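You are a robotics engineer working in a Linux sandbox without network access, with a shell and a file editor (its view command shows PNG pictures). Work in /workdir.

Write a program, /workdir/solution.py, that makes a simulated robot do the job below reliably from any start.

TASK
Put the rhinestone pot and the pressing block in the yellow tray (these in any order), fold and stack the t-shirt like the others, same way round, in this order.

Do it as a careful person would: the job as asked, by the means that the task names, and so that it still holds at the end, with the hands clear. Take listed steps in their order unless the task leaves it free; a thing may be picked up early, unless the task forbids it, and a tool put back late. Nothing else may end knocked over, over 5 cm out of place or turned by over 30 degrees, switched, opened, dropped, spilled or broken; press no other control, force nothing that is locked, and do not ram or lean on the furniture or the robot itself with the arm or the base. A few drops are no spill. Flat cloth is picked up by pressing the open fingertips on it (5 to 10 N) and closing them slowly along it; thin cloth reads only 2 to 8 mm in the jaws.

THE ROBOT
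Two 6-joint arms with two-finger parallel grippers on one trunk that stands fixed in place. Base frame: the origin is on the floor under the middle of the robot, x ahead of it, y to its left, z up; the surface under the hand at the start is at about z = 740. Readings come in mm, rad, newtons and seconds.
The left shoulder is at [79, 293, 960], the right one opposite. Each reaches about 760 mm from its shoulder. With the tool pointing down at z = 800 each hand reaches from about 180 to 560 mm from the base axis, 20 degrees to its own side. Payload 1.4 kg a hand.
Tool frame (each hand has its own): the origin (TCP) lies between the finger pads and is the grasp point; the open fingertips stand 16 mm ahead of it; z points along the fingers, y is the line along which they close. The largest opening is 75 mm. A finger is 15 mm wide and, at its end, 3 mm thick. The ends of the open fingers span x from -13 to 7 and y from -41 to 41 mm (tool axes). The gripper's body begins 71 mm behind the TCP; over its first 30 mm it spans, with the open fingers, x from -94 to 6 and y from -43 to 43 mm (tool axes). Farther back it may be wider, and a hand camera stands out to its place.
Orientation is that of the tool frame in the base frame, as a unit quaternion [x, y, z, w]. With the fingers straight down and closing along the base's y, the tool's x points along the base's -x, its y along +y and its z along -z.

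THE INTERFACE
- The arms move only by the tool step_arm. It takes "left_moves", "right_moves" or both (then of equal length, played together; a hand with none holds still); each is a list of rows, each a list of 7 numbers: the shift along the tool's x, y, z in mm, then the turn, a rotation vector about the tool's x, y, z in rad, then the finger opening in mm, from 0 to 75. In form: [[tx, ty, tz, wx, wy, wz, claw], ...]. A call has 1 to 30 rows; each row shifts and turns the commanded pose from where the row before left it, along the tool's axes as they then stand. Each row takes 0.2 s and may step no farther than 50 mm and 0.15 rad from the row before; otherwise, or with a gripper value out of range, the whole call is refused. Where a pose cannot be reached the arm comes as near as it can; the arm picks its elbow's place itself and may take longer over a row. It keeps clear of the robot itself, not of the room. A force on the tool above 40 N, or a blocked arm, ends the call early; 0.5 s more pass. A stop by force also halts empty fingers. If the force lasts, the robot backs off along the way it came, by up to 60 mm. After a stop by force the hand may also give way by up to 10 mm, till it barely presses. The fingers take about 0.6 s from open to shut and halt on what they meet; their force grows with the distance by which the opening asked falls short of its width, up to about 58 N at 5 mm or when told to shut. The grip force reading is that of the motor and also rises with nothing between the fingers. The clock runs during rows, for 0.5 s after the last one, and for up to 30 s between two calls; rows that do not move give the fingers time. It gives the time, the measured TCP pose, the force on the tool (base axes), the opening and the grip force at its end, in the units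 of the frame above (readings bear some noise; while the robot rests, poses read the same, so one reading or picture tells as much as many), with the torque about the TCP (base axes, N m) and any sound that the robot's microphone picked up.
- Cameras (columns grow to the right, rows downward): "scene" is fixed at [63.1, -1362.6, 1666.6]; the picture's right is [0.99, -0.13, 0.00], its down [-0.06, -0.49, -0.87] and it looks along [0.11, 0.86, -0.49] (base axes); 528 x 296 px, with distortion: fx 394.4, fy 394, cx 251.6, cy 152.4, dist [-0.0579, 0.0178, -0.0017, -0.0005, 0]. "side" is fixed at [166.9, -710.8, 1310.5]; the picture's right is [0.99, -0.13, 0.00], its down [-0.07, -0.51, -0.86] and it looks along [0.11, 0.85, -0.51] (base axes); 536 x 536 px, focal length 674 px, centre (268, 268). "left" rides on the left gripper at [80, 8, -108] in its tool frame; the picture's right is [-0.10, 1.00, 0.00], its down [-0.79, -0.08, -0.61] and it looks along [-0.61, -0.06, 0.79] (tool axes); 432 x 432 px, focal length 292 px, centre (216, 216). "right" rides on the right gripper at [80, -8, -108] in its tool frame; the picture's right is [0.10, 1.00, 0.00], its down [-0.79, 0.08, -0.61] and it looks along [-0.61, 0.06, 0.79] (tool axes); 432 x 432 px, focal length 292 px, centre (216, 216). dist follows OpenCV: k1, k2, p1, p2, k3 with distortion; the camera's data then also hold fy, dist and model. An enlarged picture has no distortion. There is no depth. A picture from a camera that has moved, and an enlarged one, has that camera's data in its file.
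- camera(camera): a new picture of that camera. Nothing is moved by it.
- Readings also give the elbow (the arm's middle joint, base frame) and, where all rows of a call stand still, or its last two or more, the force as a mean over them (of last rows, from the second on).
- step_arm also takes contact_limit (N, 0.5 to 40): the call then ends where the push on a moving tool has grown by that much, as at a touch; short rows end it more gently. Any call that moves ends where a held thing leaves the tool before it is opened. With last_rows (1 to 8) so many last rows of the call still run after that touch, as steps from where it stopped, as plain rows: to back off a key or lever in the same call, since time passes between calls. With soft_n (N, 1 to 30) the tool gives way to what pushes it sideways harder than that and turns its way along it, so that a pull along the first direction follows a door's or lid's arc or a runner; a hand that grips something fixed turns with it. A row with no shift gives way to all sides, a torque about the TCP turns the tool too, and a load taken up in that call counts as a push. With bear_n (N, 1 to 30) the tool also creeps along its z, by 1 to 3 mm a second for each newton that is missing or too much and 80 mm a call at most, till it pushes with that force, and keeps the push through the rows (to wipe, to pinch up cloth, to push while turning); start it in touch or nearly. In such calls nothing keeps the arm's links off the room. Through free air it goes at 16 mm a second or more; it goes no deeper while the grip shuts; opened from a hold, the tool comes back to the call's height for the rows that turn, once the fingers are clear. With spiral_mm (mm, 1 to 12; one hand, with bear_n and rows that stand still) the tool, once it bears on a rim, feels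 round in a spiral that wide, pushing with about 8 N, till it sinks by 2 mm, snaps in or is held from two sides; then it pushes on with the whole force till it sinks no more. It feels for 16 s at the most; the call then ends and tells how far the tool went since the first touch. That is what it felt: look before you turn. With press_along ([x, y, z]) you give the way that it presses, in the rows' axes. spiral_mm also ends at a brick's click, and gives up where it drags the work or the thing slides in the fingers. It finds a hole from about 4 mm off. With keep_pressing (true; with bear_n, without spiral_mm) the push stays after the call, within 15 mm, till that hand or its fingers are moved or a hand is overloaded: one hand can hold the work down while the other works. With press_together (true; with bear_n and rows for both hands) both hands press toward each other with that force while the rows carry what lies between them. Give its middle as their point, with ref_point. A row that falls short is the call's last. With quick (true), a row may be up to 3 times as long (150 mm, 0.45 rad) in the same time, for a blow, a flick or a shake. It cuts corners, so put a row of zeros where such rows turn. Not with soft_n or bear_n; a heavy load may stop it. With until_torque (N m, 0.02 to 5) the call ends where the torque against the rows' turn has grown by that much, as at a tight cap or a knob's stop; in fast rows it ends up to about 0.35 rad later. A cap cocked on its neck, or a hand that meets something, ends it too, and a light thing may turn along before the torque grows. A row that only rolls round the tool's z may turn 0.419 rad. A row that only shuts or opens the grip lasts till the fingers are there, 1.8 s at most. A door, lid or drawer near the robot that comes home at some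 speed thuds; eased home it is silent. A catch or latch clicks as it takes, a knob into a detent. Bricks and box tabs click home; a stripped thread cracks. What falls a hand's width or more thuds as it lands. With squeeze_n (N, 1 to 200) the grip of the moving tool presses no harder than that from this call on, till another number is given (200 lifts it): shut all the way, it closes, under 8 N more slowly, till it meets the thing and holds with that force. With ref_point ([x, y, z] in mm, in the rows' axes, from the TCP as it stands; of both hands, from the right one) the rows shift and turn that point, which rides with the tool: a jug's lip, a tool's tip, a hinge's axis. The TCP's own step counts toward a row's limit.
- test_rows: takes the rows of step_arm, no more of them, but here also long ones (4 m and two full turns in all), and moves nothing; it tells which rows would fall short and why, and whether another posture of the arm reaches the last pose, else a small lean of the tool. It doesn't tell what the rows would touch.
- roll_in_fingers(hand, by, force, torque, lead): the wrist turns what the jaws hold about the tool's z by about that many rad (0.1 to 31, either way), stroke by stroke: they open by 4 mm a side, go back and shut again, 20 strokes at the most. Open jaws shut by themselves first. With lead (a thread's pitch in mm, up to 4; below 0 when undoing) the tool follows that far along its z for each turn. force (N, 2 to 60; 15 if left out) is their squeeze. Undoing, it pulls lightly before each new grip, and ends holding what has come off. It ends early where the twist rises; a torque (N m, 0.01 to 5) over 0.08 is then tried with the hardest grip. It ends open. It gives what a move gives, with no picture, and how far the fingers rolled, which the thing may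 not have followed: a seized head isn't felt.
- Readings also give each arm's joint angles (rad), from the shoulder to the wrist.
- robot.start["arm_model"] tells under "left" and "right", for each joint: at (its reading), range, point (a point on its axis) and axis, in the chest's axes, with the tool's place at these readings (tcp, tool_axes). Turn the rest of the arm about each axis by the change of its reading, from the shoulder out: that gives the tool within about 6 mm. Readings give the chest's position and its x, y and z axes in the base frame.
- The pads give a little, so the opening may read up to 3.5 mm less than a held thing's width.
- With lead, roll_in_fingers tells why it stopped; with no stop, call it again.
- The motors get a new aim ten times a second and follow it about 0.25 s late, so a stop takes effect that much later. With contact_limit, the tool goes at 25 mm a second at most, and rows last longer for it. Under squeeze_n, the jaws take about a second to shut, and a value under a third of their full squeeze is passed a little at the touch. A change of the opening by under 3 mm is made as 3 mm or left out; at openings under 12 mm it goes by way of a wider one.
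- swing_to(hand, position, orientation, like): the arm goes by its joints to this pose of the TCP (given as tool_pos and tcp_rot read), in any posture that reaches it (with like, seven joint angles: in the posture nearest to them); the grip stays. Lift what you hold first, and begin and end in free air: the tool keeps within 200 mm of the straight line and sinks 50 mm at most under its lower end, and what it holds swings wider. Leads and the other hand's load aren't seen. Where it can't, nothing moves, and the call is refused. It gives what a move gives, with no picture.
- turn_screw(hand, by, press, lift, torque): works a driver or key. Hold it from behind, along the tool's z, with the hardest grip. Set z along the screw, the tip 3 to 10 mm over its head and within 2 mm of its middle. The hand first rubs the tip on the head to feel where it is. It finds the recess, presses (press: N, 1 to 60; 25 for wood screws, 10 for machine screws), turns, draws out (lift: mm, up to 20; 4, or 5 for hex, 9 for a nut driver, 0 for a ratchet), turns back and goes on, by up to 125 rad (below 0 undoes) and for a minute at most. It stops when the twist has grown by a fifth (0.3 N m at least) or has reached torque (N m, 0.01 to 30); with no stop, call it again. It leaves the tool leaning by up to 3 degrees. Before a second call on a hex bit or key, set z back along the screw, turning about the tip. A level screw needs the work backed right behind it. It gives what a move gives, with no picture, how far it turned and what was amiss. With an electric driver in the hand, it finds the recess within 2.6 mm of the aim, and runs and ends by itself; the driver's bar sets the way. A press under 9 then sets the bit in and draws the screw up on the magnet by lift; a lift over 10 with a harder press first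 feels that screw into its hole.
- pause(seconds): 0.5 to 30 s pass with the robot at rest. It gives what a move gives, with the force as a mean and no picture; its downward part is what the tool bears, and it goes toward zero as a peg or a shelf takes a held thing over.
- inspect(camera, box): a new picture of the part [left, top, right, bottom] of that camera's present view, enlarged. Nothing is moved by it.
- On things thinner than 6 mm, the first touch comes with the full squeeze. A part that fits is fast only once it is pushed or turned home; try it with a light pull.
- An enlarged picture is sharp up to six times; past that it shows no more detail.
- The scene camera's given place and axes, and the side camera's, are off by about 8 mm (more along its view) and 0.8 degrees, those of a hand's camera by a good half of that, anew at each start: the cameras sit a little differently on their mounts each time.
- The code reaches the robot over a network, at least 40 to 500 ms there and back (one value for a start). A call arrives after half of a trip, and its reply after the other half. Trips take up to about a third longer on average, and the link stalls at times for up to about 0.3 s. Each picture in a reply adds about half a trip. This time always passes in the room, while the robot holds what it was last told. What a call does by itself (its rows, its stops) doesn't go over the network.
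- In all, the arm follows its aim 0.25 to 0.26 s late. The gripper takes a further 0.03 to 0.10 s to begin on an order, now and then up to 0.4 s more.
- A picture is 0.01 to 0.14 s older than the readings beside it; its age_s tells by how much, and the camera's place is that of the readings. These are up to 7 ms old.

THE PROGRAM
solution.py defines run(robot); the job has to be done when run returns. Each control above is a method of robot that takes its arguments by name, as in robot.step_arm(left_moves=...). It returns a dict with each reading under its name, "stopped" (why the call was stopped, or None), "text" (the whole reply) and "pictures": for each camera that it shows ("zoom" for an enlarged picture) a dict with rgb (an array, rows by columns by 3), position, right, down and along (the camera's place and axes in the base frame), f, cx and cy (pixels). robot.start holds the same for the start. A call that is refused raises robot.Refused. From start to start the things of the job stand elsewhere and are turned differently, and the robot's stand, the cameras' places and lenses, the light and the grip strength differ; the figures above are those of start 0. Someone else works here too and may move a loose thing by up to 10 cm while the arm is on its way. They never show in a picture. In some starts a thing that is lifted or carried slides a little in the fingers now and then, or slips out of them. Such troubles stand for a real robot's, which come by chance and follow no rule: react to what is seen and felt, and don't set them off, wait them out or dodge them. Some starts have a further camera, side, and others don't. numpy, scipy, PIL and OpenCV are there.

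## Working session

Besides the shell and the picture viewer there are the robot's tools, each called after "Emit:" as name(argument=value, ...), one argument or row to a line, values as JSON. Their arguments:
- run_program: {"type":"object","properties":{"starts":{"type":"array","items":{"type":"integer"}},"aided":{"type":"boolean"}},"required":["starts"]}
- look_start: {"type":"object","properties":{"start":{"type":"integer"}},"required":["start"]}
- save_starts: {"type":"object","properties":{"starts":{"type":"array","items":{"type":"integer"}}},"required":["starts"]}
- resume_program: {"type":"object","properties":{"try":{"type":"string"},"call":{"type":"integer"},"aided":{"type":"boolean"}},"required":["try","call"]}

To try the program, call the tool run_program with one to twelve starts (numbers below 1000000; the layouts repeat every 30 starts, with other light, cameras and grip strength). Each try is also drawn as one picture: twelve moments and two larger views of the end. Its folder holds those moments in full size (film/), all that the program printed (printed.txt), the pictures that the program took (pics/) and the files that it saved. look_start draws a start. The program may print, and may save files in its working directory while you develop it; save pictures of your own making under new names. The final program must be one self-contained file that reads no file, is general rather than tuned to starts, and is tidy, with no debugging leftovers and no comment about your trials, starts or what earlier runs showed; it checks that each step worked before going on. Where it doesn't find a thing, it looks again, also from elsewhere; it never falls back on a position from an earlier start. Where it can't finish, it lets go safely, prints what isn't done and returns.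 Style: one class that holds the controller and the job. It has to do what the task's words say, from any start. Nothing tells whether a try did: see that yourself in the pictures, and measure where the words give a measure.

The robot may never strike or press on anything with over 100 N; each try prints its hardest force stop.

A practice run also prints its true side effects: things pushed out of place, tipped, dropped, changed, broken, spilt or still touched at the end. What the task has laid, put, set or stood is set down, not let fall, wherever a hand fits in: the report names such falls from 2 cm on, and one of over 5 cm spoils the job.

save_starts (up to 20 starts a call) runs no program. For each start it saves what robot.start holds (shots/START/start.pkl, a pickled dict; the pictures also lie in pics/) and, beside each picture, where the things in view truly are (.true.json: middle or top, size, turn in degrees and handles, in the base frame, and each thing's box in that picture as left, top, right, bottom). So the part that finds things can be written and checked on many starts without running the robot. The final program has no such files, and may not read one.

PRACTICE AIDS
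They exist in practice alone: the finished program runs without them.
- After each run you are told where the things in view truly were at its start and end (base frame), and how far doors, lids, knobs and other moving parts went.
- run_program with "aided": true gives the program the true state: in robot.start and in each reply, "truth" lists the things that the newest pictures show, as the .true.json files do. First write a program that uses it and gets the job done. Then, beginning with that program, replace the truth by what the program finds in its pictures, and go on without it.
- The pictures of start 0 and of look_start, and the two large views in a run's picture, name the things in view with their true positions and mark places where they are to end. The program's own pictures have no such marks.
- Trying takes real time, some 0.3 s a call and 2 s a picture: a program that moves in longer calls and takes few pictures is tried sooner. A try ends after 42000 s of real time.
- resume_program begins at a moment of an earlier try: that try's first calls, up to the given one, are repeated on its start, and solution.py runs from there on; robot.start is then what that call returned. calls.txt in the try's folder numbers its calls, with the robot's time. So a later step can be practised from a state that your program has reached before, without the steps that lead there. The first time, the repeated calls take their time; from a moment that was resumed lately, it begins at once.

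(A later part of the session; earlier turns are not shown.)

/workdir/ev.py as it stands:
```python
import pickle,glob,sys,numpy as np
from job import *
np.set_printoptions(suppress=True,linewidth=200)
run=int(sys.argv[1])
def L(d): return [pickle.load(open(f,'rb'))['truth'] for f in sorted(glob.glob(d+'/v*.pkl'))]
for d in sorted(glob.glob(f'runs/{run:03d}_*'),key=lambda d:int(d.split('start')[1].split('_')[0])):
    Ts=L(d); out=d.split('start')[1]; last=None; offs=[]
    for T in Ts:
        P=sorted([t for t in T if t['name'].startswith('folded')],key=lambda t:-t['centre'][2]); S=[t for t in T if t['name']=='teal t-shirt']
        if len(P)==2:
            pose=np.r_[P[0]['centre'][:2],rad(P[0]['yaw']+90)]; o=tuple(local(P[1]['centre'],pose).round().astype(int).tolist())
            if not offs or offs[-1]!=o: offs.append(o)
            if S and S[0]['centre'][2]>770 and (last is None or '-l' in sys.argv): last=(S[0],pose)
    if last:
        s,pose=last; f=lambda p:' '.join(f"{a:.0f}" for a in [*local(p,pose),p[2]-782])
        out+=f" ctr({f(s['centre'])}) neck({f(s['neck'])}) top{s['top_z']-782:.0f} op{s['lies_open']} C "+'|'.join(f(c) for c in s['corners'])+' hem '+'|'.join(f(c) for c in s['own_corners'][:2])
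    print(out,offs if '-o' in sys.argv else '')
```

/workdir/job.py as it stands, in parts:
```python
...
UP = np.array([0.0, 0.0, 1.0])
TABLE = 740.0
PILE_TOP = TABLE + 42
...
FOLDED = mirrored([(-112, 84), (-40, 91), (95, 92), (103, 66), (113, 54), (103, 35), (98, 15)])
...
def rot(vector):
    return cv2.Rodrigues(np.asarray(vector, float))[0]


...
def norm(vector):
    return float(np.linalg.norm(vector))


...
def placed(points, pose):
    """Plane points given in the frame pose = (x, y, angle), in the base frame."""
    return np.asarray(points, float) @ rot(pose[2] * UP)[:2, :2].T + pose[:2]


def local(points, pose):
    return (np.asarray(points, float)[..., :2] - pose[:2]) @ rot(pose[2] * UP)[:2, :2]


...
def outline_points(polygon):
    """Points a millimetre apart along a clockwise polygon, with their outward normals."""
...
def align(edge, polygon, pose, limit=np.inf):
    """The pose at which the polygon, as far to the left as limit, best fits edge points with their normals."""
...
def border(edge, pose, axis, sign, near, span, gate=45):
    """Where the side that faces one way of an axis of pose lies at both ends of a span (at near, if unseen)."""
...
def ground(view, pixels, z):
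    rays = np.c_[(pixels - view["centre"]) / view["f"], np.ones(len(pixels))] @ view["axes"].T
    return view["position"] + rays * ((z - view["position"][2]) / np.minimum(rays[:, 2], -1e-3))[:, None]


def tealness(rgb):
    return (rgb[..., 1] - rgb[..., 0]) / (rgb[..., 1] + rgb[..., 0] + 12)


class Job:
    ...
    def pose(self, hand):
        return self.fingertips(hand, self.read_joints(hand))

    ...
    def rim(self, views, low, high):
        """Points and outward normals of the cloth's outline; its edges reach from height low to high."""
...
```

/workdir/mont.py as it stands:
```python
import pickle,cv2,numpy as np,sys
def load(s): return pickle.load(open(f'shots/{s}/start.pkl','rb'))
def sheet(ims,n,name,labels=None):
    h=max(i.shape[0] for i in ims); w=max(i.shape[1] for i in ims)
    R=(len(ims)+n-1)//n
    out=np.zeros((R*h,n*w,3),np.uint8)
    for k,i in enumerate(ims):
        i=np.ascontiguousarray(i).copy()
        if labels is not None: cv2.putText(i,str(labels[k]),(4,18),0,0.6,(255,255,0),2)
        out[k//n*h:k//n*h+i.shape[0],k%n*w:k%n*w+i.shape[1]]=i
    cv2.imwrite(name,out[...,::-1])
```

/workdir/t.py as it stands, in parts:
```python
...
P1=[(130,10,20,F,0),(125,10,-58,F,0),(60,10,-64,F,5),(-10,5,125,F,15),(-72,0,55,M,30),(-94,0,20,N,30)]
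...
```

```bash
cd /workdir && python ev.py 22; cat st.py; echo; cat seq.py; echo; cat c6.py; grep -n "MARK ready" -A60 runs/022_start71/log.txt | cut -c1-170 | head -80
```

```text
62 ctr(-19 5 19) neck(95 8 3) top46 op0.26 C 93 96 3|-105 80 19|-112 -79 17|69 -86 5 hem 62 42 5|31 -65 6 
63 ctr(-36 -1 15) neck(39 -2 15) top43 op0.27 C 80 78 13|-115 65 5|-123 -75 22|92 -107 5 hem 95 36 5|98 -88 6 
66 ctr(-20 -3 14) neck(97 -24 1) top36 op0.28 C 95 78 8|-114 83 17|-117 -83 18|89 -102 5 hem 56 45 7|69 -50 1 
67 ctr(-21 -4 15) neck(106 1 1) top37 op0.29 C 97 82 2|-119 72 18|-109 -78 35|99 -90 4 hem 44 44 3|51 -62 7 
71 ctr(-5 -8 12) neck(108 -29 1) top34 op0.3 C 111 70 8|-106 79 15|-107 -79 24|86 -117 -7 hem 89 59 3|80 -66 10 
72 ctr(-42 2 16) neck(58 -32 1) top38 op0.25 C 74 74 3|-133 73 18|-137 -72 26|57 -98 5 hem 36 53 7|38 -48 3 
75 ctr(-15 1 13) neck(105 14 1) top32 op0.31 C 91 104 5|-124 77 10|-107 -81 19|95 -108 2 hem 57 73 4|62 -73 6 
76 ctr(-29 -2 15) neck(87 -37 1) top38 op0.28 C 92 71 12|-110 87 21|-131 -80 23|93 -93 -1 hem 49 44 5|59 -59 11 
78 ctr(5 1 11) neck(122 -50 -9) top35 op0.33 C 111 115 -7|-85 77 6|-107 -76 20|96 -120 -11 hem 68 98 -27|61 -78 6 
85 ctr(-13 -0 16) neck(113 -18 1) top38 op0.3 C 110 84 4|-109 80 17|-119 -73 25|93 -96 -9 hem 68 58 9|54 -63 9 
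86 ctr(-23 -1 13) neck(111 -9 1) top40 op0.3 C 100 91 5|-116 77 17|-118 -78 6|93 -110 3 hem 38 33 4|33 -67 4 
89 ctr(-12 1 15) neck(111 -25 1) top42 op0.29 C 119 66 6|-104 74 14|-120 -65 22|92 -103 4 hem 73 72 9|44 -42 1 
import sys,glob,cv2,numpy as np
from mont import sheet
# usage: st.py RUN SIZE NCOLS 'scan:-1,pack:0,top:0' [starts]
run=int(sys.argv[1]); S=int(sys.argv[2]); n=int(sys.argv[3]); starts=sys.argv[5:]
ds=[d for d in sorted(glob.glob(f'runs/{run:03d}_*'),key=lambda d:int(d.split('start')[1].split('_')[0])) if not starts or d.split('start')[1].split('_')[0] in starts]
ims=[];names=[]
for d in ds:
    for p in sys.argv[4].split(','):
        tag,k=p.split(':'); fs=sorted(glob.glob(f'{d}/[st]*_{tag}.png'),key=lambda f:int(f.split('/')[-1][1:].split('_')[0]))
        try: f=fs[int(k)]; im=cv2.imread(f)[...,::-1]
        except IndexError: im=np.zeros((S,S,3),np.uint8)
        if tag in('pack','top','stack','pile') and im.shape[0]==400: im=im[40:-40,40:-40]
        if tag=='scan' and im.shape[0]==560: im=im[30:-30,30:-30]
        k=S/max(im.shape[:2]); im=cv2.resize(im,None,fx=k,fy=k,interpolation=cv2.INTER_AREA if k<1 else cv2.INTER_CUBIC)[:S,:S]
        im=(255*(im/max(1,np.percentile(im,97))).clip(0,1)**0.85).astype(np.uint8)
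        ims.append(cv2.copyMakeBorder(im,0,S-im.shape[0],0,S-im.shape[1],cv2.BORDER_CONSTANT)); names.append(d.split('start')[1]+' '+tag)
sheet(ims,n,'v.png',names)

import sys,glob,cv2,numpy as np
from mont import sheet
# seq.py SIZE NCOLS 'tag:k,...' runs...
S=int(sys.argv[1]); n=int(sys.argv[2]); ims=[];names=[]
for r in sys.argv[4:]:
    for d in sorted(glob.glob(f'runs/{int(r.split("_")[0]):03d}_start'+(r.split('_')[1] if '_' in r else '*'))):
        for p in sys.argv[3].split(','):
            tag,k=p.split(':'); fs=sorted(glob.glob(f'{d}/[st]*_{tag}.png'),key=lambda f:int(f.split('/')[-1][1:].split('_')[0]))
            try: im=cv2.imread(fs[int(k)])[...,::-1]
            except IndexError: im=np.zeros((S,S,3),np.uint8)
            if im.shape[:2]==(400,400): im=im[40:-40,40:-40]
            q=S/max(im.shape[:2]); im=cv2.resize(im,None,fx=q,fy=q,interpolation=cv2.INTER_AREA if q<1 else cv2.INTER_CUBIC)[:S,:S]
            im=(255*(im/max(1,np.percentile(im,97))).clip(0,1)**0.85).astype(np.uint8)
            ims.append(cv2.copyMakeBorder(im,0,S-im.shape[0],0,S-im.shape[1],cv2.BORDER_CONSTANT)); names.append(d[5:].replace('_start','/')+' '+tag+k)
sheet(ims,n,'v.png',names)

import glob,pickle,sys,re,numpy as np
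from job import *
run=int(sys.argv[1])
def shirt(d,tag,k):
    f=sorted(glob.glob(d+f'/t*_{tag}.png'),key=lambda f:int(f.split('/t')[1].split('_')[0]))[k]; i=int(f.split('/t')[1].split('_')[0])
    return [t for t in pickle.load(open(glob.glob(f'{d}/v{i-1:02d}_*')[0],'rb'))['truth'] if t['name']=='teal t-shirt'][0]
def frame(t):
    c=np.array(t['corners']); n=np.array(t['neck']); o=np.argsort(np.linalg.norm(c-n,axis=1)); far=c[o[2:]]; m=far.mean(0)
    e=far[0]-far[1]; a=bearing(e)+np.pi/2
    if heading(a)@(n-m)<0: a+=np.pi
    p=np.r_[m[:2],a]; sh=local(c[o[:2]],p); sh=sh[np.argsort(-sh[:,1])]
    return 'w%d neck %d,%d sh %d,%d %d,%d'%(norm(e),*local(n,p),*sh.ravel())
for d in sorted(glob.glob(f'runs/{run:03d}_*'),key=lambda d:int(d.split('start')[1])):
    try:
        L=open(d+'/log.txt').read(); W=re.findall(r'WHERE hands (.*)',L)
        w=[np.array(re.findall(r'-?\d+',x),int).reshape(-1,3) for x in W]
        h=w[1]; mid=(h[0]+h[1])/2
        print(d.split('start')[1],'strip',frame(shirt(d,'scan',-1)),'| pack',frame(shirt(d,'pack',-1)),'| hang0 v%d'%(w[0][2]-(w[0][0]+w[0][1])/2)[1],'hang dz%d mid%d neck'%(h[0,2]-h[1,2],mid[1]),(h[2]-mid).round().astype(int),'hem',(h[3:5]-mid)[:,1].round(),'slv',(h[5:7]-mid)[:,1].round(),'neck v',[x[2,1] for x in w[2:]],'u',[x[2,0] for x in w[2:]])
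    except Exception as e: print(d,e)
216:   MARK ready clock 374.6
217-[1855s c378.3] park r p[ 263 -447  942] err[ 3  3 -3] ypr[-1  0  0] F[ 0.5 -1.6 -0.2] w74.6 g0.1
218-[1859s c383.4] pinch l p[530 102 812] err[-1  1  2] ypr[-81   5 -29] F[-2.7  0.8 -0.2] w49.6 g0.1
219-[1859s c383.4] pinch r p[554 -19 811] err[4 4 1] ypr[96 -1 32] F[-3.1 -1.3 -0.2] w49.6 g0.2
220-[1867s c385.0] pinch l p[529 101 759] err[-3 -0  2] ypr[-82   4 -30] F[-0.2 -0.5  0.8] w49.6 g0.0
221-[1867s c385.0] pinch r p[554 -18 762] err[4 6 5] ypr[96 -3 32] F[ 0.6 -0.2 -0.3] w49.6 g0.2
222-[1898s c386.8] pinch l p[524 102 746] err[-8  1 -1] ypr[-82   3 -29] F[-0.5  1.1  9.3] w49.6 g0.0
223-[1898s c386.8] pinch r p[553 -18 754] err[3 5 7] ypr[96 -3 32] F[ 1.1 -0.8  7.1] w49.6 g0.1
224-[2128s c398.1] pinch l p[523 100 746] err[-8 -0 -1] ypr[-82   3 -30] F[-1.4  0.6  7.4] w7.7 g11.2
225-[2128s c398.1] pinch r p[552 -16 753] err[2 7 6] ypr[97 -4 32] F[ 0.1 -0.4  7.7] w5.0 g50.7
226-[2172s c399.8] pinch l p[527  99 755] err[-5 -1 -6] ypr[-82   3 -30] F[-0.3 -0.4 -0.3] w7.2 g9.1
227-[2172s c399.8] pinch r p[555 -16 766] err[5 8 5] ypr[97 -3 33] F[ 1.7  0.3 -0.6] w5.0 g50.4
228-   off middle [17. -3.]
229-[2214s c401.6] carry l p[505  95 836] err[ 3 -3 -4] ypr[-82   5 -31] F[ 1.2 -0.5 -0.1] w7.2 g7.8
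230-[2214s c401.6] carry r p[525 -23 837] err[ 5  0 -3] ypr[98 -4 30] F[2.6 0.8 0.8] w5.0 g50.9
231-[2250s c403.4] carry l p[447  87 925] err[ 5 -2 -5] ypr[-82   5 -30] F[ 1  -0.8  0.5] w7.2 g7.4
232-[2250s c403.4] carry r p[465 -31 924] err[ 4  1 -6] ypr[99 -5 30] F[2  0.2 0.5] w5.0 g50.7
233-[2283s c405.3] carry l p[ 428   84 1047] err[ 5 -2  2] ypr[-81   7 -30] F[-1.8  1  -1.9] w7.0 g7.7
234-[2283s c405.3] carry r p[ 441  -33 1051] err[-0  2  6] ypr[96  2 34] F[2.2 0.6 1.7] w5.0 g50.7
235-   WHERE hands 70,297,265 61,179,268 neck 97,213,49 hem 75,270,72 49,174,73 slv 80,242,121 46,159,139
236-[2360s c409.6] carry l p[ 517 -119 1045] err[-3  3 -0] ypr[-75  24 -55] F[-2   1.4 -1.1] w6.8 g6.6
237-[2360s c409.6] carry r p[ 544 -240 1044] err[-1  2 -0] ypr[99 17 17] F[-3.6  0.1 -1.5] w4.8 g50.9
238-   WHERE hands 119,80,262 122,-43,262 neck 147,-2,50 hem 125,46,73 112,-54,67 slv 129,12,105 111,-62,134
239-[2394s c411.7] carry l p[ 517 -123  971] err[2 0 4] ypr[-78  15 -50] F[ 0.4 -0.4  1 ] w6.8 g6.9
240-[2394s c411.7] carry r p[ 536 -241  964] err[-5  2 -3] ypr[100   5  15] F[0.3 0.4 0.4] w4.8 g50.9
241-   WHERE hands 119,76,189 114,-42,181 neck 140,5,-27 hem 123,56,-1 108,-44,1 slv 123,10,22 98,-54,53
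242-[2433s c413.9] carry l p[ 449 -136  947] err[ -3   1 -14] ypr[-78  16 -48] F[ 2  -2.1  0 ] w6.8 g6.4
243-[2433s c413.9] carry r p[ 479 -254  956] err[ 2  3 -6] ypr[101   1  16] F[ 2   0.4 -0.4] w4.7 g51.0
244-   WHERE hands 49,77,165 56,-44,173 neck 126,-17,-34 hem 118,56,-12 98,-53,4 slv 100,0,15 64,-64,37
245-[2483s c416.4] carry l p[ 380 -154  897] err[ -4   2 -10] ypr[-78  26 -47] F[ 1.8 -1.7 -0.9] w6.7 g6.1
246-[2483s c416.4] carry r p[ 406 -273  905] err[-4  4 -2] ypr[101  11  18] F[1.9 0.1 0.4] w4.8 g51.1
247-   WHERE hands -21,72,114 -18,-48,123 neck 128,-18,-28 hem 117,52,-2 92,-60,2 slv 87,-2,8 49,-67,22
248-[2534s c418.9] carry l p[ 324 -174  839] err[-1 -0  2] ypr[-78  37 -40] F[-0.1 -0.6  1.4] w6.6 g5.0
249-[2534s c418.9] carry r p[ 348 -291  833] err[-2  3 -4] ypr[101  24  29] F[ 0.6  0.8 -0.5] w4.7 g51.2
250-   WHERE hands -80,63,57 -78,-56,50 neck 117,-20,-5 hem 93,57,3 81,-61,6 slv 68,-1,13 36,-69,14
251-[2584s c421.3] carry l p[ 306 -179  806] err[ 3 -0  4] ypr[-77  37 -36] F[0  1.8 0.7] w4.4 g50.4
252-[2584s c421.3] carry r p[ 327 -293  799] err[-1  5 -3] ypr[99 25 31] F[-0.1  0.9  1.6] w4.7 g51.2
253-   WHERE hands -98,62,24 -100,-54,17 neck 106,-30,1 hem 88,59,4 78,-67,13 slv 61,0,15 32,-68,12
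254-[2613s c422.7] unroll l p[ 305 -178  805] err[2 0 3] ypr[-77  37 -35] F[-0.1  2.2  0.8] w30.4 g0.0
255-[2613s c422.7] unroll r p[ 327 -293  800] err[-1  5 -2] ypr[99 25 31] F[0.1 0.2 1.6] w29.7 g0.0
256-[2635s c424.2] unroll l p[ 276 -189  806] err[ 2 -4 -0] ypr[-77  37 -36] F[ 0.5 -0.4 -0.9] w30.4 g0.1
257-[2635s c424.2] unroll r p[ 302 -301  805] err[ 3  3 -1] ypr[97 26 29] F[1.7 0.4 0.1] w29.7 g0.0
258-[2651s c426.3] unroll l p[ 224 -176  854] err[-2 -9 -1] ypr[-82  22 -30] F[-0.7 -2.9  0.6] w30.4 g0.0
259-[2651s c426.3] unroll r p[ 267 -329  859] err[10 -0  1] ypr[92 28 21] F[0.6 1.1 0.2] w29.7 g0.0
260-[2652s c427.4] unroll l p[ 227 -175  905] err[ 1 -8  1] ypr[-80  24 -30] F[ 0.7  0.5 -0.1] w30.4 g0.2
261-[2652s c427.4] unroll r p[ 267 -332  909] err[10 -3  2] ypr[92 28 20] F[ 0.2  0.5 -1.5] w29.7 g0.1
262-[2656s c431.9] park l p[261 350 940] err[ 1 -0 -5] ypr[0 1 0] F[ 0.9 -0.6  0.2] w74.8 g0.0
263-[2658s c435.5] park r p[ 260 -447  941] err[ 0  3 -4] ypr[2 0 0] F[-0.4  1.1 -0.6] w75.0 g0.0
264-[2660s c438.1] peek r p[ 292 -234 1017] err[ 1  1 -2] ypr[6 8 1] F[-0.1 -0  -0.5] w75.0 g0.1
265-   match stack [ 415. -225.] 7.0 0.56
266-   TRUTH [412.0, -230.0, 794.0] neck [527.0, -229.0, 783.0] top 816.0 open 0.3
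267-   TRUTH pile [([415.0, -221.0], 11.0), ([427.0, -216.0], 9.0)]
268-   pile at [ 409. -222.] 12.0 home [ 474. -442.] 8.0
269-   shove [ 409. -222.] 12.0 [ 474. -442.] 8.0 -9
270-[2664s c443.7] shove r p[371 -93 868] err[-1 -1 -2] ypr[101   0  -2] F[-1.3 -1.1 -0.5] w75.0 g0.1
271-[2665s c446.1] shove r p[372 -90 745] err[-0  1 -2] ypr[102   0  -2] F[ 0   0.3 -0.5] w75.0 g0.0
272-[2671s c447.6] shove r p[ 378 -118  743] err[-1  5 -4] ypr[102   0  -2] F[0.7 2.2 0.7] w75.0 g0.0
273-[2734s c452.4] shove r p[ 449 -336  748] err[-1  5  1] ypr[98  0 -2] F[-1   1.3  0 ] w75.0 g0.1
274-[2749s c454.0] shove r p[ 445 -308  747] err[-1  1 -7] ypr[98  0 -2] F[ 2.1 -1.1 -0.8] w75.0 g0.1
275-[2750s c455.7] shove r p[ 450 -303  877] err[ 5  1 -3] ypr[98  1 -2] F[ 0.4 -0.3  0.1] w75.0 g0.1
276-[2754s c461.9] peek r p[ 356 -420 1016] err[-1  3 -3] ypr[-10   7  -1] F[ 0.1 -0  -0.9] w75.0 g0.1
```

```bash
cd /workdir && python st.py 22 330 4 'stack:0' && echo ok
```

```text
ok
```

View /workdir/v.png

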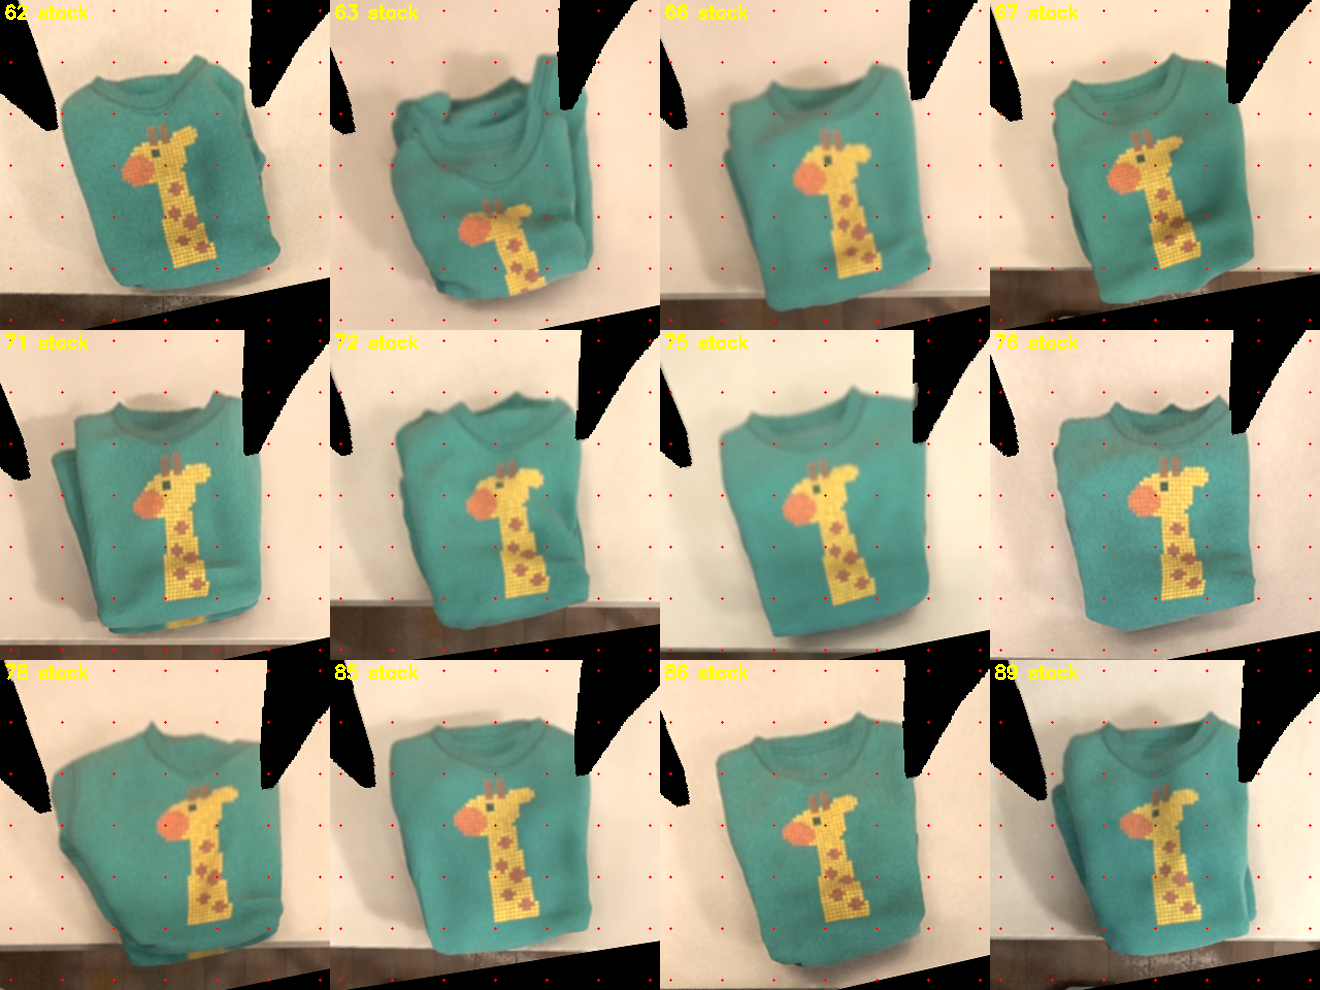

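```bash
cd /workdir && for d in runs/022_start*; do echo -n "${d#runs/022_start}: "; grep -A14 "MARK ready" $d/log.txt | grep " pinch " | tail -2 | sed 's/.* pinch \(.\) .*\(w[0-9.]* g[0-9.]*\)/\1 \2/' | tr '\n' ' '; grep "off middle" $d/log.txt; done; python c6.py 22 | cut -c1-260; python c7.py 22
```

```text
62: l w7.0 g16.5 r w4.8 g55.2    off middle [22. -0.]
63: l w2.4 g58.4 r w4.8 g57.8    off middle [19. -3.]
66: l w6.8 g15.7 r w6.8 g12.8    off middle [20.  0.]
67: l w8.4 g18.8 r w8.1 g10.6    off middle [20.  1.]
71: l w7.2 g9.1 r w5.0 g50.4    off middle [17. -3.]
72: l w4.8 g44.6 r w8.5 g17.4    off middle [21. -1.]
75: l w5.4 g53.0 r w5.4 g38.4    off middle [19. -1.]
76: l w7.8 g5.7 r w8.1 g44.4    off middle [21. -2.]
78: l w2.0 g56.7 r w7.2 g7.5    off middle [18. -0.]
85: l w5.9 g8.4 r w7.6 g17.9    off middle [21.  0.]
86: l w5.2 g59.4 r w5.5 g60.4    off middle [22. -2.]
89: l w4.0 g55.1 r w7.0 g26.0    off middle [21. -2.]
62 strip w172 neck 423,3 sh 410,89 424,-78 | pack w175 neck 203,-20 sh 206,60 195,-100 | hang0 v23 hang dz0 mid9 neck [  30    2 -211] hem [ 32. -60.] slv [ -4. -18.] neck v [np.int64(15), np.int64(10), np.int64(8), np.int64(8), np.int64(5)] u [np.int64(111), 
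63 strip w158 neck 429,4 sh 428,85 410,-93 | pack w166 neck 140,-19 sh 241,11 188,-101 | hang0 v-8 hang dz6 mid26 neck [  36   -6 -139] hem [ 25. -72.] slv [ 44. -58.] neck v [np.int64(10), np.int64(27), np.int64(-1), np.int64(-4), np.int64(-1)] u [np.int64(13
66 strip w173 neck 427,12 sh 425,83 423,-78 | pack w175 neck 209,10 sh 208,81 202,-80 | hang0 v-26 hang dz-4 mid19 neck [   6  -26 -207] hem [ 14. -54.] slv [ 22. -68.] neck v [np.int64(-25), np.int64(-14), np.int64(-16), np.int64(-24), np.int64(-28)] u [np.in
67 strip w171 neck 423,-9 sh 428,62 420,-81 | pack w165 neck 210,3 sh 210,75 211,-68 | hang0 v-1 hang dz7 mid12 neck [  16    1 -204] hem [ 37. -66.] slv [  9. -61.] neck v [np.int64(14), np.int64(-5), np.int64(-4), np.int64(0), np.int64(1)] u [np.int64(117), 
71 strip w163 neck 426,12 sh 423,83 425,-66 | pack w164 neck 207,1 sh 207,73 203,-78 | hang0 v-25 hang dz0 mid18 neck [  26  -20 -212] hem [ 28. -72.] slv [ -6. -80.] neck v [np.int64(5), np.int64(-17), np.int64(-18), np.int64(-20), np.int64(-30)] u [np.int64(
72 strip w159 neck 423,16 sh 434,71 417,-84 | pack w166 neck 205,24 sh 216,80 198,-76 | hang0 v-36 hang dz2 mid13 neck [  -1  -26 -200] hem [ 42. -32.] slv [ 46. -44.] neck v [np.int64(-13), np.int64(-26), np.int64(-28), np.int64(-32), np.int64(-32)] u [np.int
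75 strip w171 neck 425,4 sh 424,85 421,-77 | pack w164 neck 216,-14 sh 217,67 205,-95 | hang0 v6 hang dz1 mid12 neck [  12    6 -214] hem [ 40. -60.] slv [ -1. -54.] neck v [np.int64(22), np.int64(12), np.int64(12), np.int64(8), np.int64(9)] u [np.int64(135), 
76 strip w147 neck 421,3 sh 418,75 406,-96 | pack w175 neck 204,11 sh 203,84 188,-87 | hang0 v-24 hang dz10 mid10 neck [  10  -26 -202] hem [ 36. -47.] slv [ 31. -31.] neck v [np.int64(-10), np.int64(-29), np.int64(-35), np.int64(-42), np.int64(-40)] u [np.int
78 strip w165 neck 424,5 sh 437,60 428,-67 | pack w163 neck 213,3 sh 227,58 210,-74 | hang0 v-41 hang dz2 mid21 neck [   0  -48 -226] hem [ 92. -68.] slv [ 6. 34.] neck v [np.int64(-27), np.int64(-43), np.int64(-46), np.int64(-47), np.int64(-49)] u [np.int64(1
85 strip w161 neck 425,1 sh 424,83 414,-88 | pack w172 neck 210,-4 sh 211,77 196,-95 | hang0 v-22 hang dz-3 mid10 neck [  28  -18 -216] hem [ 35. -58.] slv [ 35. -51.] neck v [np.int64(-7), np.int64(-20), np.int64(-18), np.int64(-21), np.int64(-19)] u [np.int6
86 strip w164 neck 428,-1 sh 427,79 424,-84 | pack w166 neck 218,-4 sh 216,77 212,-86 | hang0 v-6 hang dz-3 mid14 neck [  10  -17 -218] hem [ 10. -59.] slv [ 31. -61.] neck v [np.int64(2), np.int64(-4), np.int64(-3), np.int64(-7), np.int64(-10)] u [np.int64(13
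89 strip w159 neck 419,24 sh 411,106 424,-47 | pack w149 neck 212,-5 sh 212,75 210,-78 | hang0 v-18 hang dz1 mid17 neck [  19  -21 -214] hem [ 49. -49.] slv [ 33. -58.] neck v [np.int64(-9), np.int64(-17), np.int64(-20), np.int64(-17), np.int64(-24)] u [np.int
022_start62 true neck [216.  -4.] fold [ 19. -89.   3.  86.] rel -2 align [223.  -5.] tips -4 0.7 len 234
022_start63 true neck [163.  15.] fold [ 32. -66.  11.  99.] rel -1 align None tips -29 3.6 len 257
022_start66 true neck [222.  26.] fold [ 12. -73.  12. 102.] rel 11 align [218.  15.] tips 14 1.1 len 230
022_start67 true neck [225.   1.] fold [ 11. -76.  18.  88.] rel -5 align [223.  -2.] tips -2 1.0 len 235
022_start71 true neck [215.   6.] fold [  7. -75.   9.  90.] rel -1 align [217.   2.] tips 1 1.0 len 228
022_start72 true neck [234.  24.] fold [ 26. -78.  30.  88.] rel 19 align [221.  20.] tips 7 3.6 len 232
022_start75 true neck [231.   2.] fold [ 18. -76.  11.  88.] rel -4 align [223.  -1.] tips -2 0.8 len 234
022_start76 true neck [227.  10.] fold [ 25. -94.  21.  81.] rel 17 align [216.  13.] tips 12 1.2 len 227
022_start78 true neck [234.  12.] fold [ 18. -67.  23.  97.] rel -3 align [223.   1.] tips 1 1.3 len 235
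022_start85 true neck [219.   2.] fold [ 13. -91.   4.  81.] rel 7 align [220.   3.] tips 3 0.8 len 232
022_start86 true neck [228.   0.] fold [ 11. -80.   9.  86.] rel -3 align [226.   1.] tips 0 0.8 len 238
022_start89 true neck [224.  -4.] fold [ 11. -71.  11.  78.] rel -7 align [221.  -6.] tips -5 0.9 len 234
```

```bash
cd /workdir && cat > c8.py <<'EOF'
import glob,pickle,sys,re,numpy as np
from job import *
from mont import sheet
np.set_printoptions(suppress=True,precision=0)
J=Job.__new__(Job)
def view(d,tag,k):
    f=sorted(glob.glob(d+f'/t*_{tag}.png'),key=lambda f:int(f.split('/t')[1].split('_')[0]))[k]; i=int(f.split('/t')[1].split('_')[0])
    v=pickle.load(open(glob.glob(f'{d}/v{i-1:02d}_*')[0],'rb')); J.hidden={v['hand']:v['hidden']}; v['rgb']=cv2.GaussianBlur(v['rgb'].astype(np.float32),(0,0),0.8); return v
def emblem(v,pose,z):
    plain=(tealness(v['rgb'])>0.09).astype(np.uint8)
    labels=cv2.connectedComponents(1-plain)[1]
    ys,xs=np.nonzero((labels>0)&~np.isin(labels,np.r_[labels[0],labels[-1],labels[:,0],labels[:,-1]]))
    p=local(ground(v,np.c_[xs,ys],z),pose); p=p[(np.abs(p)<[130,80]).all(1)]
    m=p.mean(0); a=np.angle(np.sum(((p-m)@[1,1j])**2))/2
    return m,a,len(p),p
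for run in sys.argv[1:]:
  ims=[];names=[]
  for d in sorted(glob.glob(f'runs/{int(run):03d}_*'),key=lambda d:int(d.split('start')[1])):
    try:
        R=pickle.load(open(d+'/ready.pkl','rb')); pose=R['pile']
        a=view(d,'pile',-1); m0,a0,n0,p0=emblem(a,pose,PILE_TOP); b=view(d,'stack',0); m1,a1,n1,p1=emblem(b,pose,PILE_TOP+22)
    except Exception as e: print(d,e); continue
    T=lambda v:sorted([t for t in v['truth'] if t['name'].startswith('folded')],key=lambda t:-t['centre'][2])[0]
    P0=T(a); P1=T(b) ; tp0=np.r_[P0['centre'][:2],rad(P0['yaw']+90)]; tp=np.r_[P1['centre'][:2],rad(P1['yaw']+90)]
    s=[t for t in b['truth'] if t['name']=='teal t-shirt'][0]
    neck=m1+rot((a1-a0)*UP)[:2,:2]@([98,0]-m0)
    c=np.array(s['corners']); o=np.argsort(np.linalg.norm(c-s['neck'],axis=1)); fm=local(c[o[2:]].mean(0),tp); n=local(s['neck'],tp)
    fold=m1+rot((a1-a0)*UP)[:2,:2]@([-112,0]-m0)
    print(d[5:],'pile est err',local(pose,tp0),np.degrees(pose[2]-tp0[2]).round(),'moved',local(tp,tp0),'print0',m0,np.degrees(a0).round(),n0,'print1',m1,np.degrees(a1).round(),n1,'neck est',neck,'true',n,'fold est',fold,'true',fm)
    im=np.zeros((260,260,3),np.uint8)
    for p,ch in((p0,0),(p1,1)):
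        for q in p: cv2.circle(im,(int(130-q[1]),int(130-q[0])),1,tuple(int(x) for x in np.maximum(im[int(np.clip(130-q[0],0,259)),int(np.clip(130-q[1],0,259))],np.eye(3)[ch]*255)),-1)
    ims.append(im); names.append(d[-2:])
  sheet(ims,6,'v.png',names)
EOF
python c8.py 22
```

```text
022_start62 pile est err [-12.  -3.] 0.0 moved [0. 0.] print0 [nan nan] 0.0 0 print1 [-39.   8.] 5.0 4893 neck est [nan nan] true [95.  8.] fold est [nan nan] true [-108.    0.]
022_start63 pile est err [10.  7.] 2.0 moved [0. 0.] print0 [nan nan] 0.0 0 print1 [nan nan] 0.0 0 neck est [nan nan] true [39. -2.] fold est [nan nan] true [-119.   -5.]
022_start66 pile est err [4. 5.] 1.0 moved [0. 0.] print0 [nan nan] 0.0 0 print1 [-44. -12.] 3.0 4243 neck est [nan nan] true [ 97. -24.] fold est [nan nan] true [-116.    0.]
022_start67 pile est err [ 4. -2.] 1.0 moved [0. 0.] print0 [nan nan] 0.0 0 print1 [-44.  -1.] 7.0 5206 neck est [nan nan] true [106.   1.] fold est [nan nan] true [-114.   -3.]
022_start71 pile est err [-7.  0.] 1.0 moved [0. 0.] print0 [nan nan] 0.0 0 print1 [-31.  -9.] -4.0 3668 neck est [nan nan] true [108. -29.] fold est [nan nan] true [-106.   -0.]
022_start72 pile est err [ 8. -5.] 1.0 moved [0. 0.] print0 [nan nan] 0.0 0 print1 [-58. -12.] 1.0 4218 neck est [nan nan] true [ 58. -32.] fold est [nan nan] true [-135.    0.]
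022_start75 pile est err [ 3. -1.] 1.0 moved [0. 0.] print0 [nan nan] 0.0 0 print1 [-42.   2.] 8.0 4285 neck est [nan nan] true [105.  14.] fold est [nan nan] true [-116.   -2.]
022_start76 pile est err [ 3. -9.] 1.0 moved [0. 0.] print0 [nan nan] 0.0 0 print1 [-50. -15.] -5.0 3812 neck est [nan nan] true [ 87. -37.] fold est [nan nan] true [-121.    4.]
022_start78 pile est err [12.  4.] 2.0 moved [0. 0.] print0 [nan nan] 0.0 0 print1 [-27. -15.] -8.0 3698 neck est [nan nan] true [122. -50.] fold est [nan nan] true [-96.   0.]
022_start85 pile est err [-9. -2.] 0.0 moved [0. 0.] print0 [nan nan] 0.0 0 print1 [-36.  -6.] 1.0 4937 neck est [nan nan] true [113. -18.] fold est [nan nan] true [-114.    4.]
022_start86 pile est err [ 2. -3.] 1.0 moved [0. 0.] print0 [nan nan] 0.0 0 print1 [-38.  -3.] 2.0 3505 neck est [nan nan] true [111.  -9.] fold est [nan nan] true [-117.   -1.]
022_start89 pile est err [-0. -0.] 0.0 moved [0. 0.] print0 [nan nan] 0.0 0 print1 [-37.  -2.] -3.0 4384 neck est [nan nan] true [111. -25.] fold est [nan nan] true [-112.    5.]/workdir/c8.py:14: RuntimeWarning: Mean of empty slice.
  m=p.mean(0); a=np.angle(np.sum(((p-m)@[1,1j])**2))/2
numpy/_core/_methods.py:136: RuntimeWarning: invalid value encountered in divide
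  ret = um.true_divide(
```

```bash
cd /workdir && python st.py 22 260 4 'pile:-1,stack:0' 62 71 76 85 && python - <<'EOF'
import pickle,glob,json
v=pickle.load(open(sorted(glob.glob('runs/022_start71/v*_right.pkl'))[-2],'rb'))
for t in v['truth']: print(t)
EOF
```

```text
{'name': 'rhinestone pot', 'centre': [571.0, 321.0, 760.0], 'size': [42.0, 42.0, 33.0], 'yaw': 90.0, 'tilt': 0, 'foot_top_z': [744.0, 777.0]}
{'name': 'yellow tray', 'top': [522.0, 317.0, 744.0], 'size': [96.0, 156.0], 'yaw': -93.0}
{'name': 'pressing block', 'centre': [492.0, 324.0, 757.0], 'size': [75.0, 36.0, 26.0], 'yaw': 176.0, 'tilt': 0, 'foot_top_z': [744.0, 770.0]}
{'name': 'teal t-shirt', 'centre': [412.0, -230.0, 794.0], 'corners': [[511.0, -131.0, 790.0], [296.0, -164.0, 797.0], [325.0, -319.0, 806.0], [522.0, -319.0, 775.0]], 'top_z': 816.0, 'own_corners': [[491.0, -146.0, 785.0], [506.0, -271.0, 792.0], [477.0, -209.0, 796.0], [461.0, -282.0, 795.0]], 'lies_open': 0.3, 'neck': [527.0, -229.0, 783.0]}
{'name': 'folded teal t-shirt', 'centre': [415.0, -221.0, 771.0], 'size': [189.0, 229.0, 21.0], 'yaw': -79.0, 'tilt': 0, 'foot_top_z': [761.0, 782.0]}
{'name': 'folded teal t-shirt', 'centre': [427.0, -216.0, 750.0], 'size': [189.0, 229.0, 21.0], 'yaw': -81.0, 'tilt': 0, 'foot_top_z': [738.0, 762.0]}
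{'name': 'yellow tray', 'centre': [522.0, 317.0, 752.0], 'size': [110.0, 170.0, 24.0], 'yaw': -93.0, 'tilt': 0, 'foot_top_z': [740.0, 764.0]}
```

View /workdir/v.png

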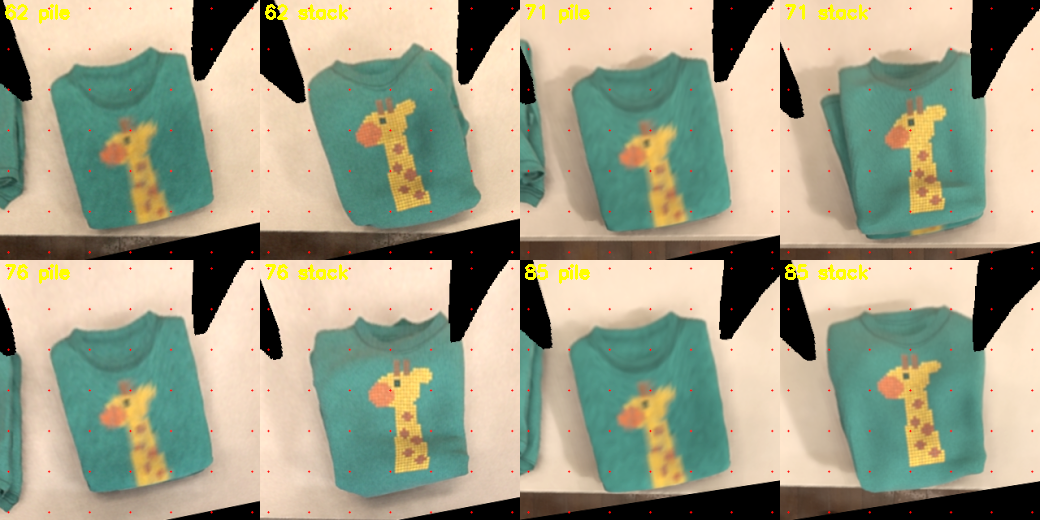

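```bash
cd /workdir && cat > c9.py <<'EOF'
import glob,pickle,sys,re,numpy as np
from job import *
from mont import sheet
np.set_printoptions(suppress=True,precision=0)
J=Job.__new__(Job)
def view(d,tag,k):
    f=sorted(glob.glob(d+f'/t*_{tag}.png'),key=lambda f:int(f.split('/t')[1].split('_')[0]))[k]; i=int(f.split('/t')[1].split('_')[0])
    v=pickle.load(open(glob.glob(f'{d}/v{i-1:02d}_*')[0],'rb')); J.hidden={v['hand']:v['hidden']}; v['rgb']=cv2.GaussianBlur(v['rgb'].astype(np.float32),(0,0),0.8); return v
def collar(edge,pose,length):
    p=local(edge,pose); p=p[(np.abs(p-[length-10,0])<[35,115]).all(1)&(local(edge[:,2:],pose*[0,0,1])[:,0]>0.3)]
    prof=FOLDED[::-1][1:-1]; prof=prof[np.abs(prof[:,1])<93]; prof=prof[prof[:,0]>90]
    best=[]
    for v in np.arange(-50,51.):
        q=p[np.abs(p[:,1]-v)<72]
        if len(q)<40: continue
        r=q[:,0]-np.interp(q[:,1]-v,prof[:,1],prof[:,0]); c=np.polyfit(q[:,1]-v,r,1); r=r-np.polyval(c,q[:,1]-v); best.append((np.mean(np.minimum(np.abs(r),6)),98+c[1],v))
    return min(best)
for run in sys.argv[1:]:
  ims=[];names=[]
  for d in sorted(glob.glob(f'runs/{int(run):03d}_*'),key=lambda d:int(d.split('start')[1])):
    try:
        R=pickle.load(open(d+'/ready.pkl','rb')); pose=R['pile']; b=view(d,'stack',0)
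    except Exception as e: print(d,e); continue
    T=lambda v:sorted([t for t in v['truth'] if t['name'].startswith('folded')],key=lambda t:-t['centre'][2])[0]
    P1=T(b); tp=np.r_[P1['centre'][:2],rad(P1['yaw']+90)]
    s=[t for t in b['truth'] if t['name']=='teal t-shirt'][0]
    c=np.array(s['corners']); o=np.argsort(np.linalg.norm(c-s['neck'],axis=1)); fm=local(c[o[2:]].mean(0),tp); n=local(s['neck'],tp)
    edge=J.rim([b],TABLE+8,TABLE+54); whole=align(edge,FOLDED,pose)
    e2=J.rim([b],TABLE+48,TABLE+48)
    sc=collar(e2,pose,113)
    print(d[5:],'true neck',n,'fold',fm,'| whole',local(placed([[98,0],[-112,0]],whole),pose).ravel(),'collar %.1f %.0f %.0f'%sc,'lower',border(J.rim([b],TABLE+55,TABLE+55),pose,0,-1,-112,(-60,60)))
    im=np.zeros((320,320,3),np.uint8)
    for p,col in((outline_points(FOLDED)[0],(90,90,90)),(local(e2,pose),(0,255,0)),(local(c,tp),(255,0,0)),([n],(255,255,0))):
        for q in p: cv2.circle(im,(int(160-q[1]),int(160-q[0])),1 if len(p)>5 else 3,col,-1)
    ims.append(im); names.append(d[-2:])
  sheet(ims,4,'v.png',names)
EOF
python c9.py 22
```

```text
022_start62 true neck [95.  8.] fold [-108.    0.] | whole [  92.    7. -118.    5.] collar 2.2 96 4 lower [-126. -120.]
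022_start63 true neck [39. -2.] fold [-119.   -5.] | whole [  97.   -8. -113.   -4.] collar 2.4 79 5 lower [-126. -128.]
022_start66 true neck [ 97. -24.] fold [-116.    0.] | whole [  97.   -3. -113.   -2.] collar 1.1 91 -27 lower [-126. -127.]
022_start67 true neck [106.   1.] fold [-114.   -3.] | whole [  89.   -2. -121.   -4.] collar 1.3 95 0 lower [-128. -132.]
022_start71 true neck [108. -29.] fold [-106.   -0.] | whole [ 107.   -8. -102.    3.] collar 1.6 103 -32 lower [-117. -113.]
022_start72 true neck [ 58. -32.] fold [-135.    0.] | whole [  84.    0. -126.   -0.] collar 3.1 84 3 lower [-136. -138.]
022_start75 true neck [105.  14.] fold [-116.   -2.] | whole [  95.    9. -115.   -2.] collar 1.3 99 9 lower [-124. -130.]
022_start76 true neck [ 87. -37.] fold [-121.    4.] | whole [  92.   -9. -117.    2.] collar 2.0 82 -46 lower [-132. -129.]
022_start78 true neck [122. -50.] fold [-96.   0.] | whole [ 105.   -9. -105.   -2.] collar 3.6 97 -50 lower [-118. -111.]
022_start85 true neck [113. -18.] fold [-114.    4.] | whole [  90.   -1. -120.    1.] collar 4.4 101 -11 lower [-126. -123.]
022_start86 true neck [111.  -9.] fold [-117.   -1.] | whole [  98.   -4. -112.    1.] collar 2.5 103 -10 lower [-130. -132.]
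022_start89 true neck [111. -25.] fold [-112.    5.] | whole [  91.    2. -119.    7.] collar 2.3 103 -25 lower [-127. -121.]
```

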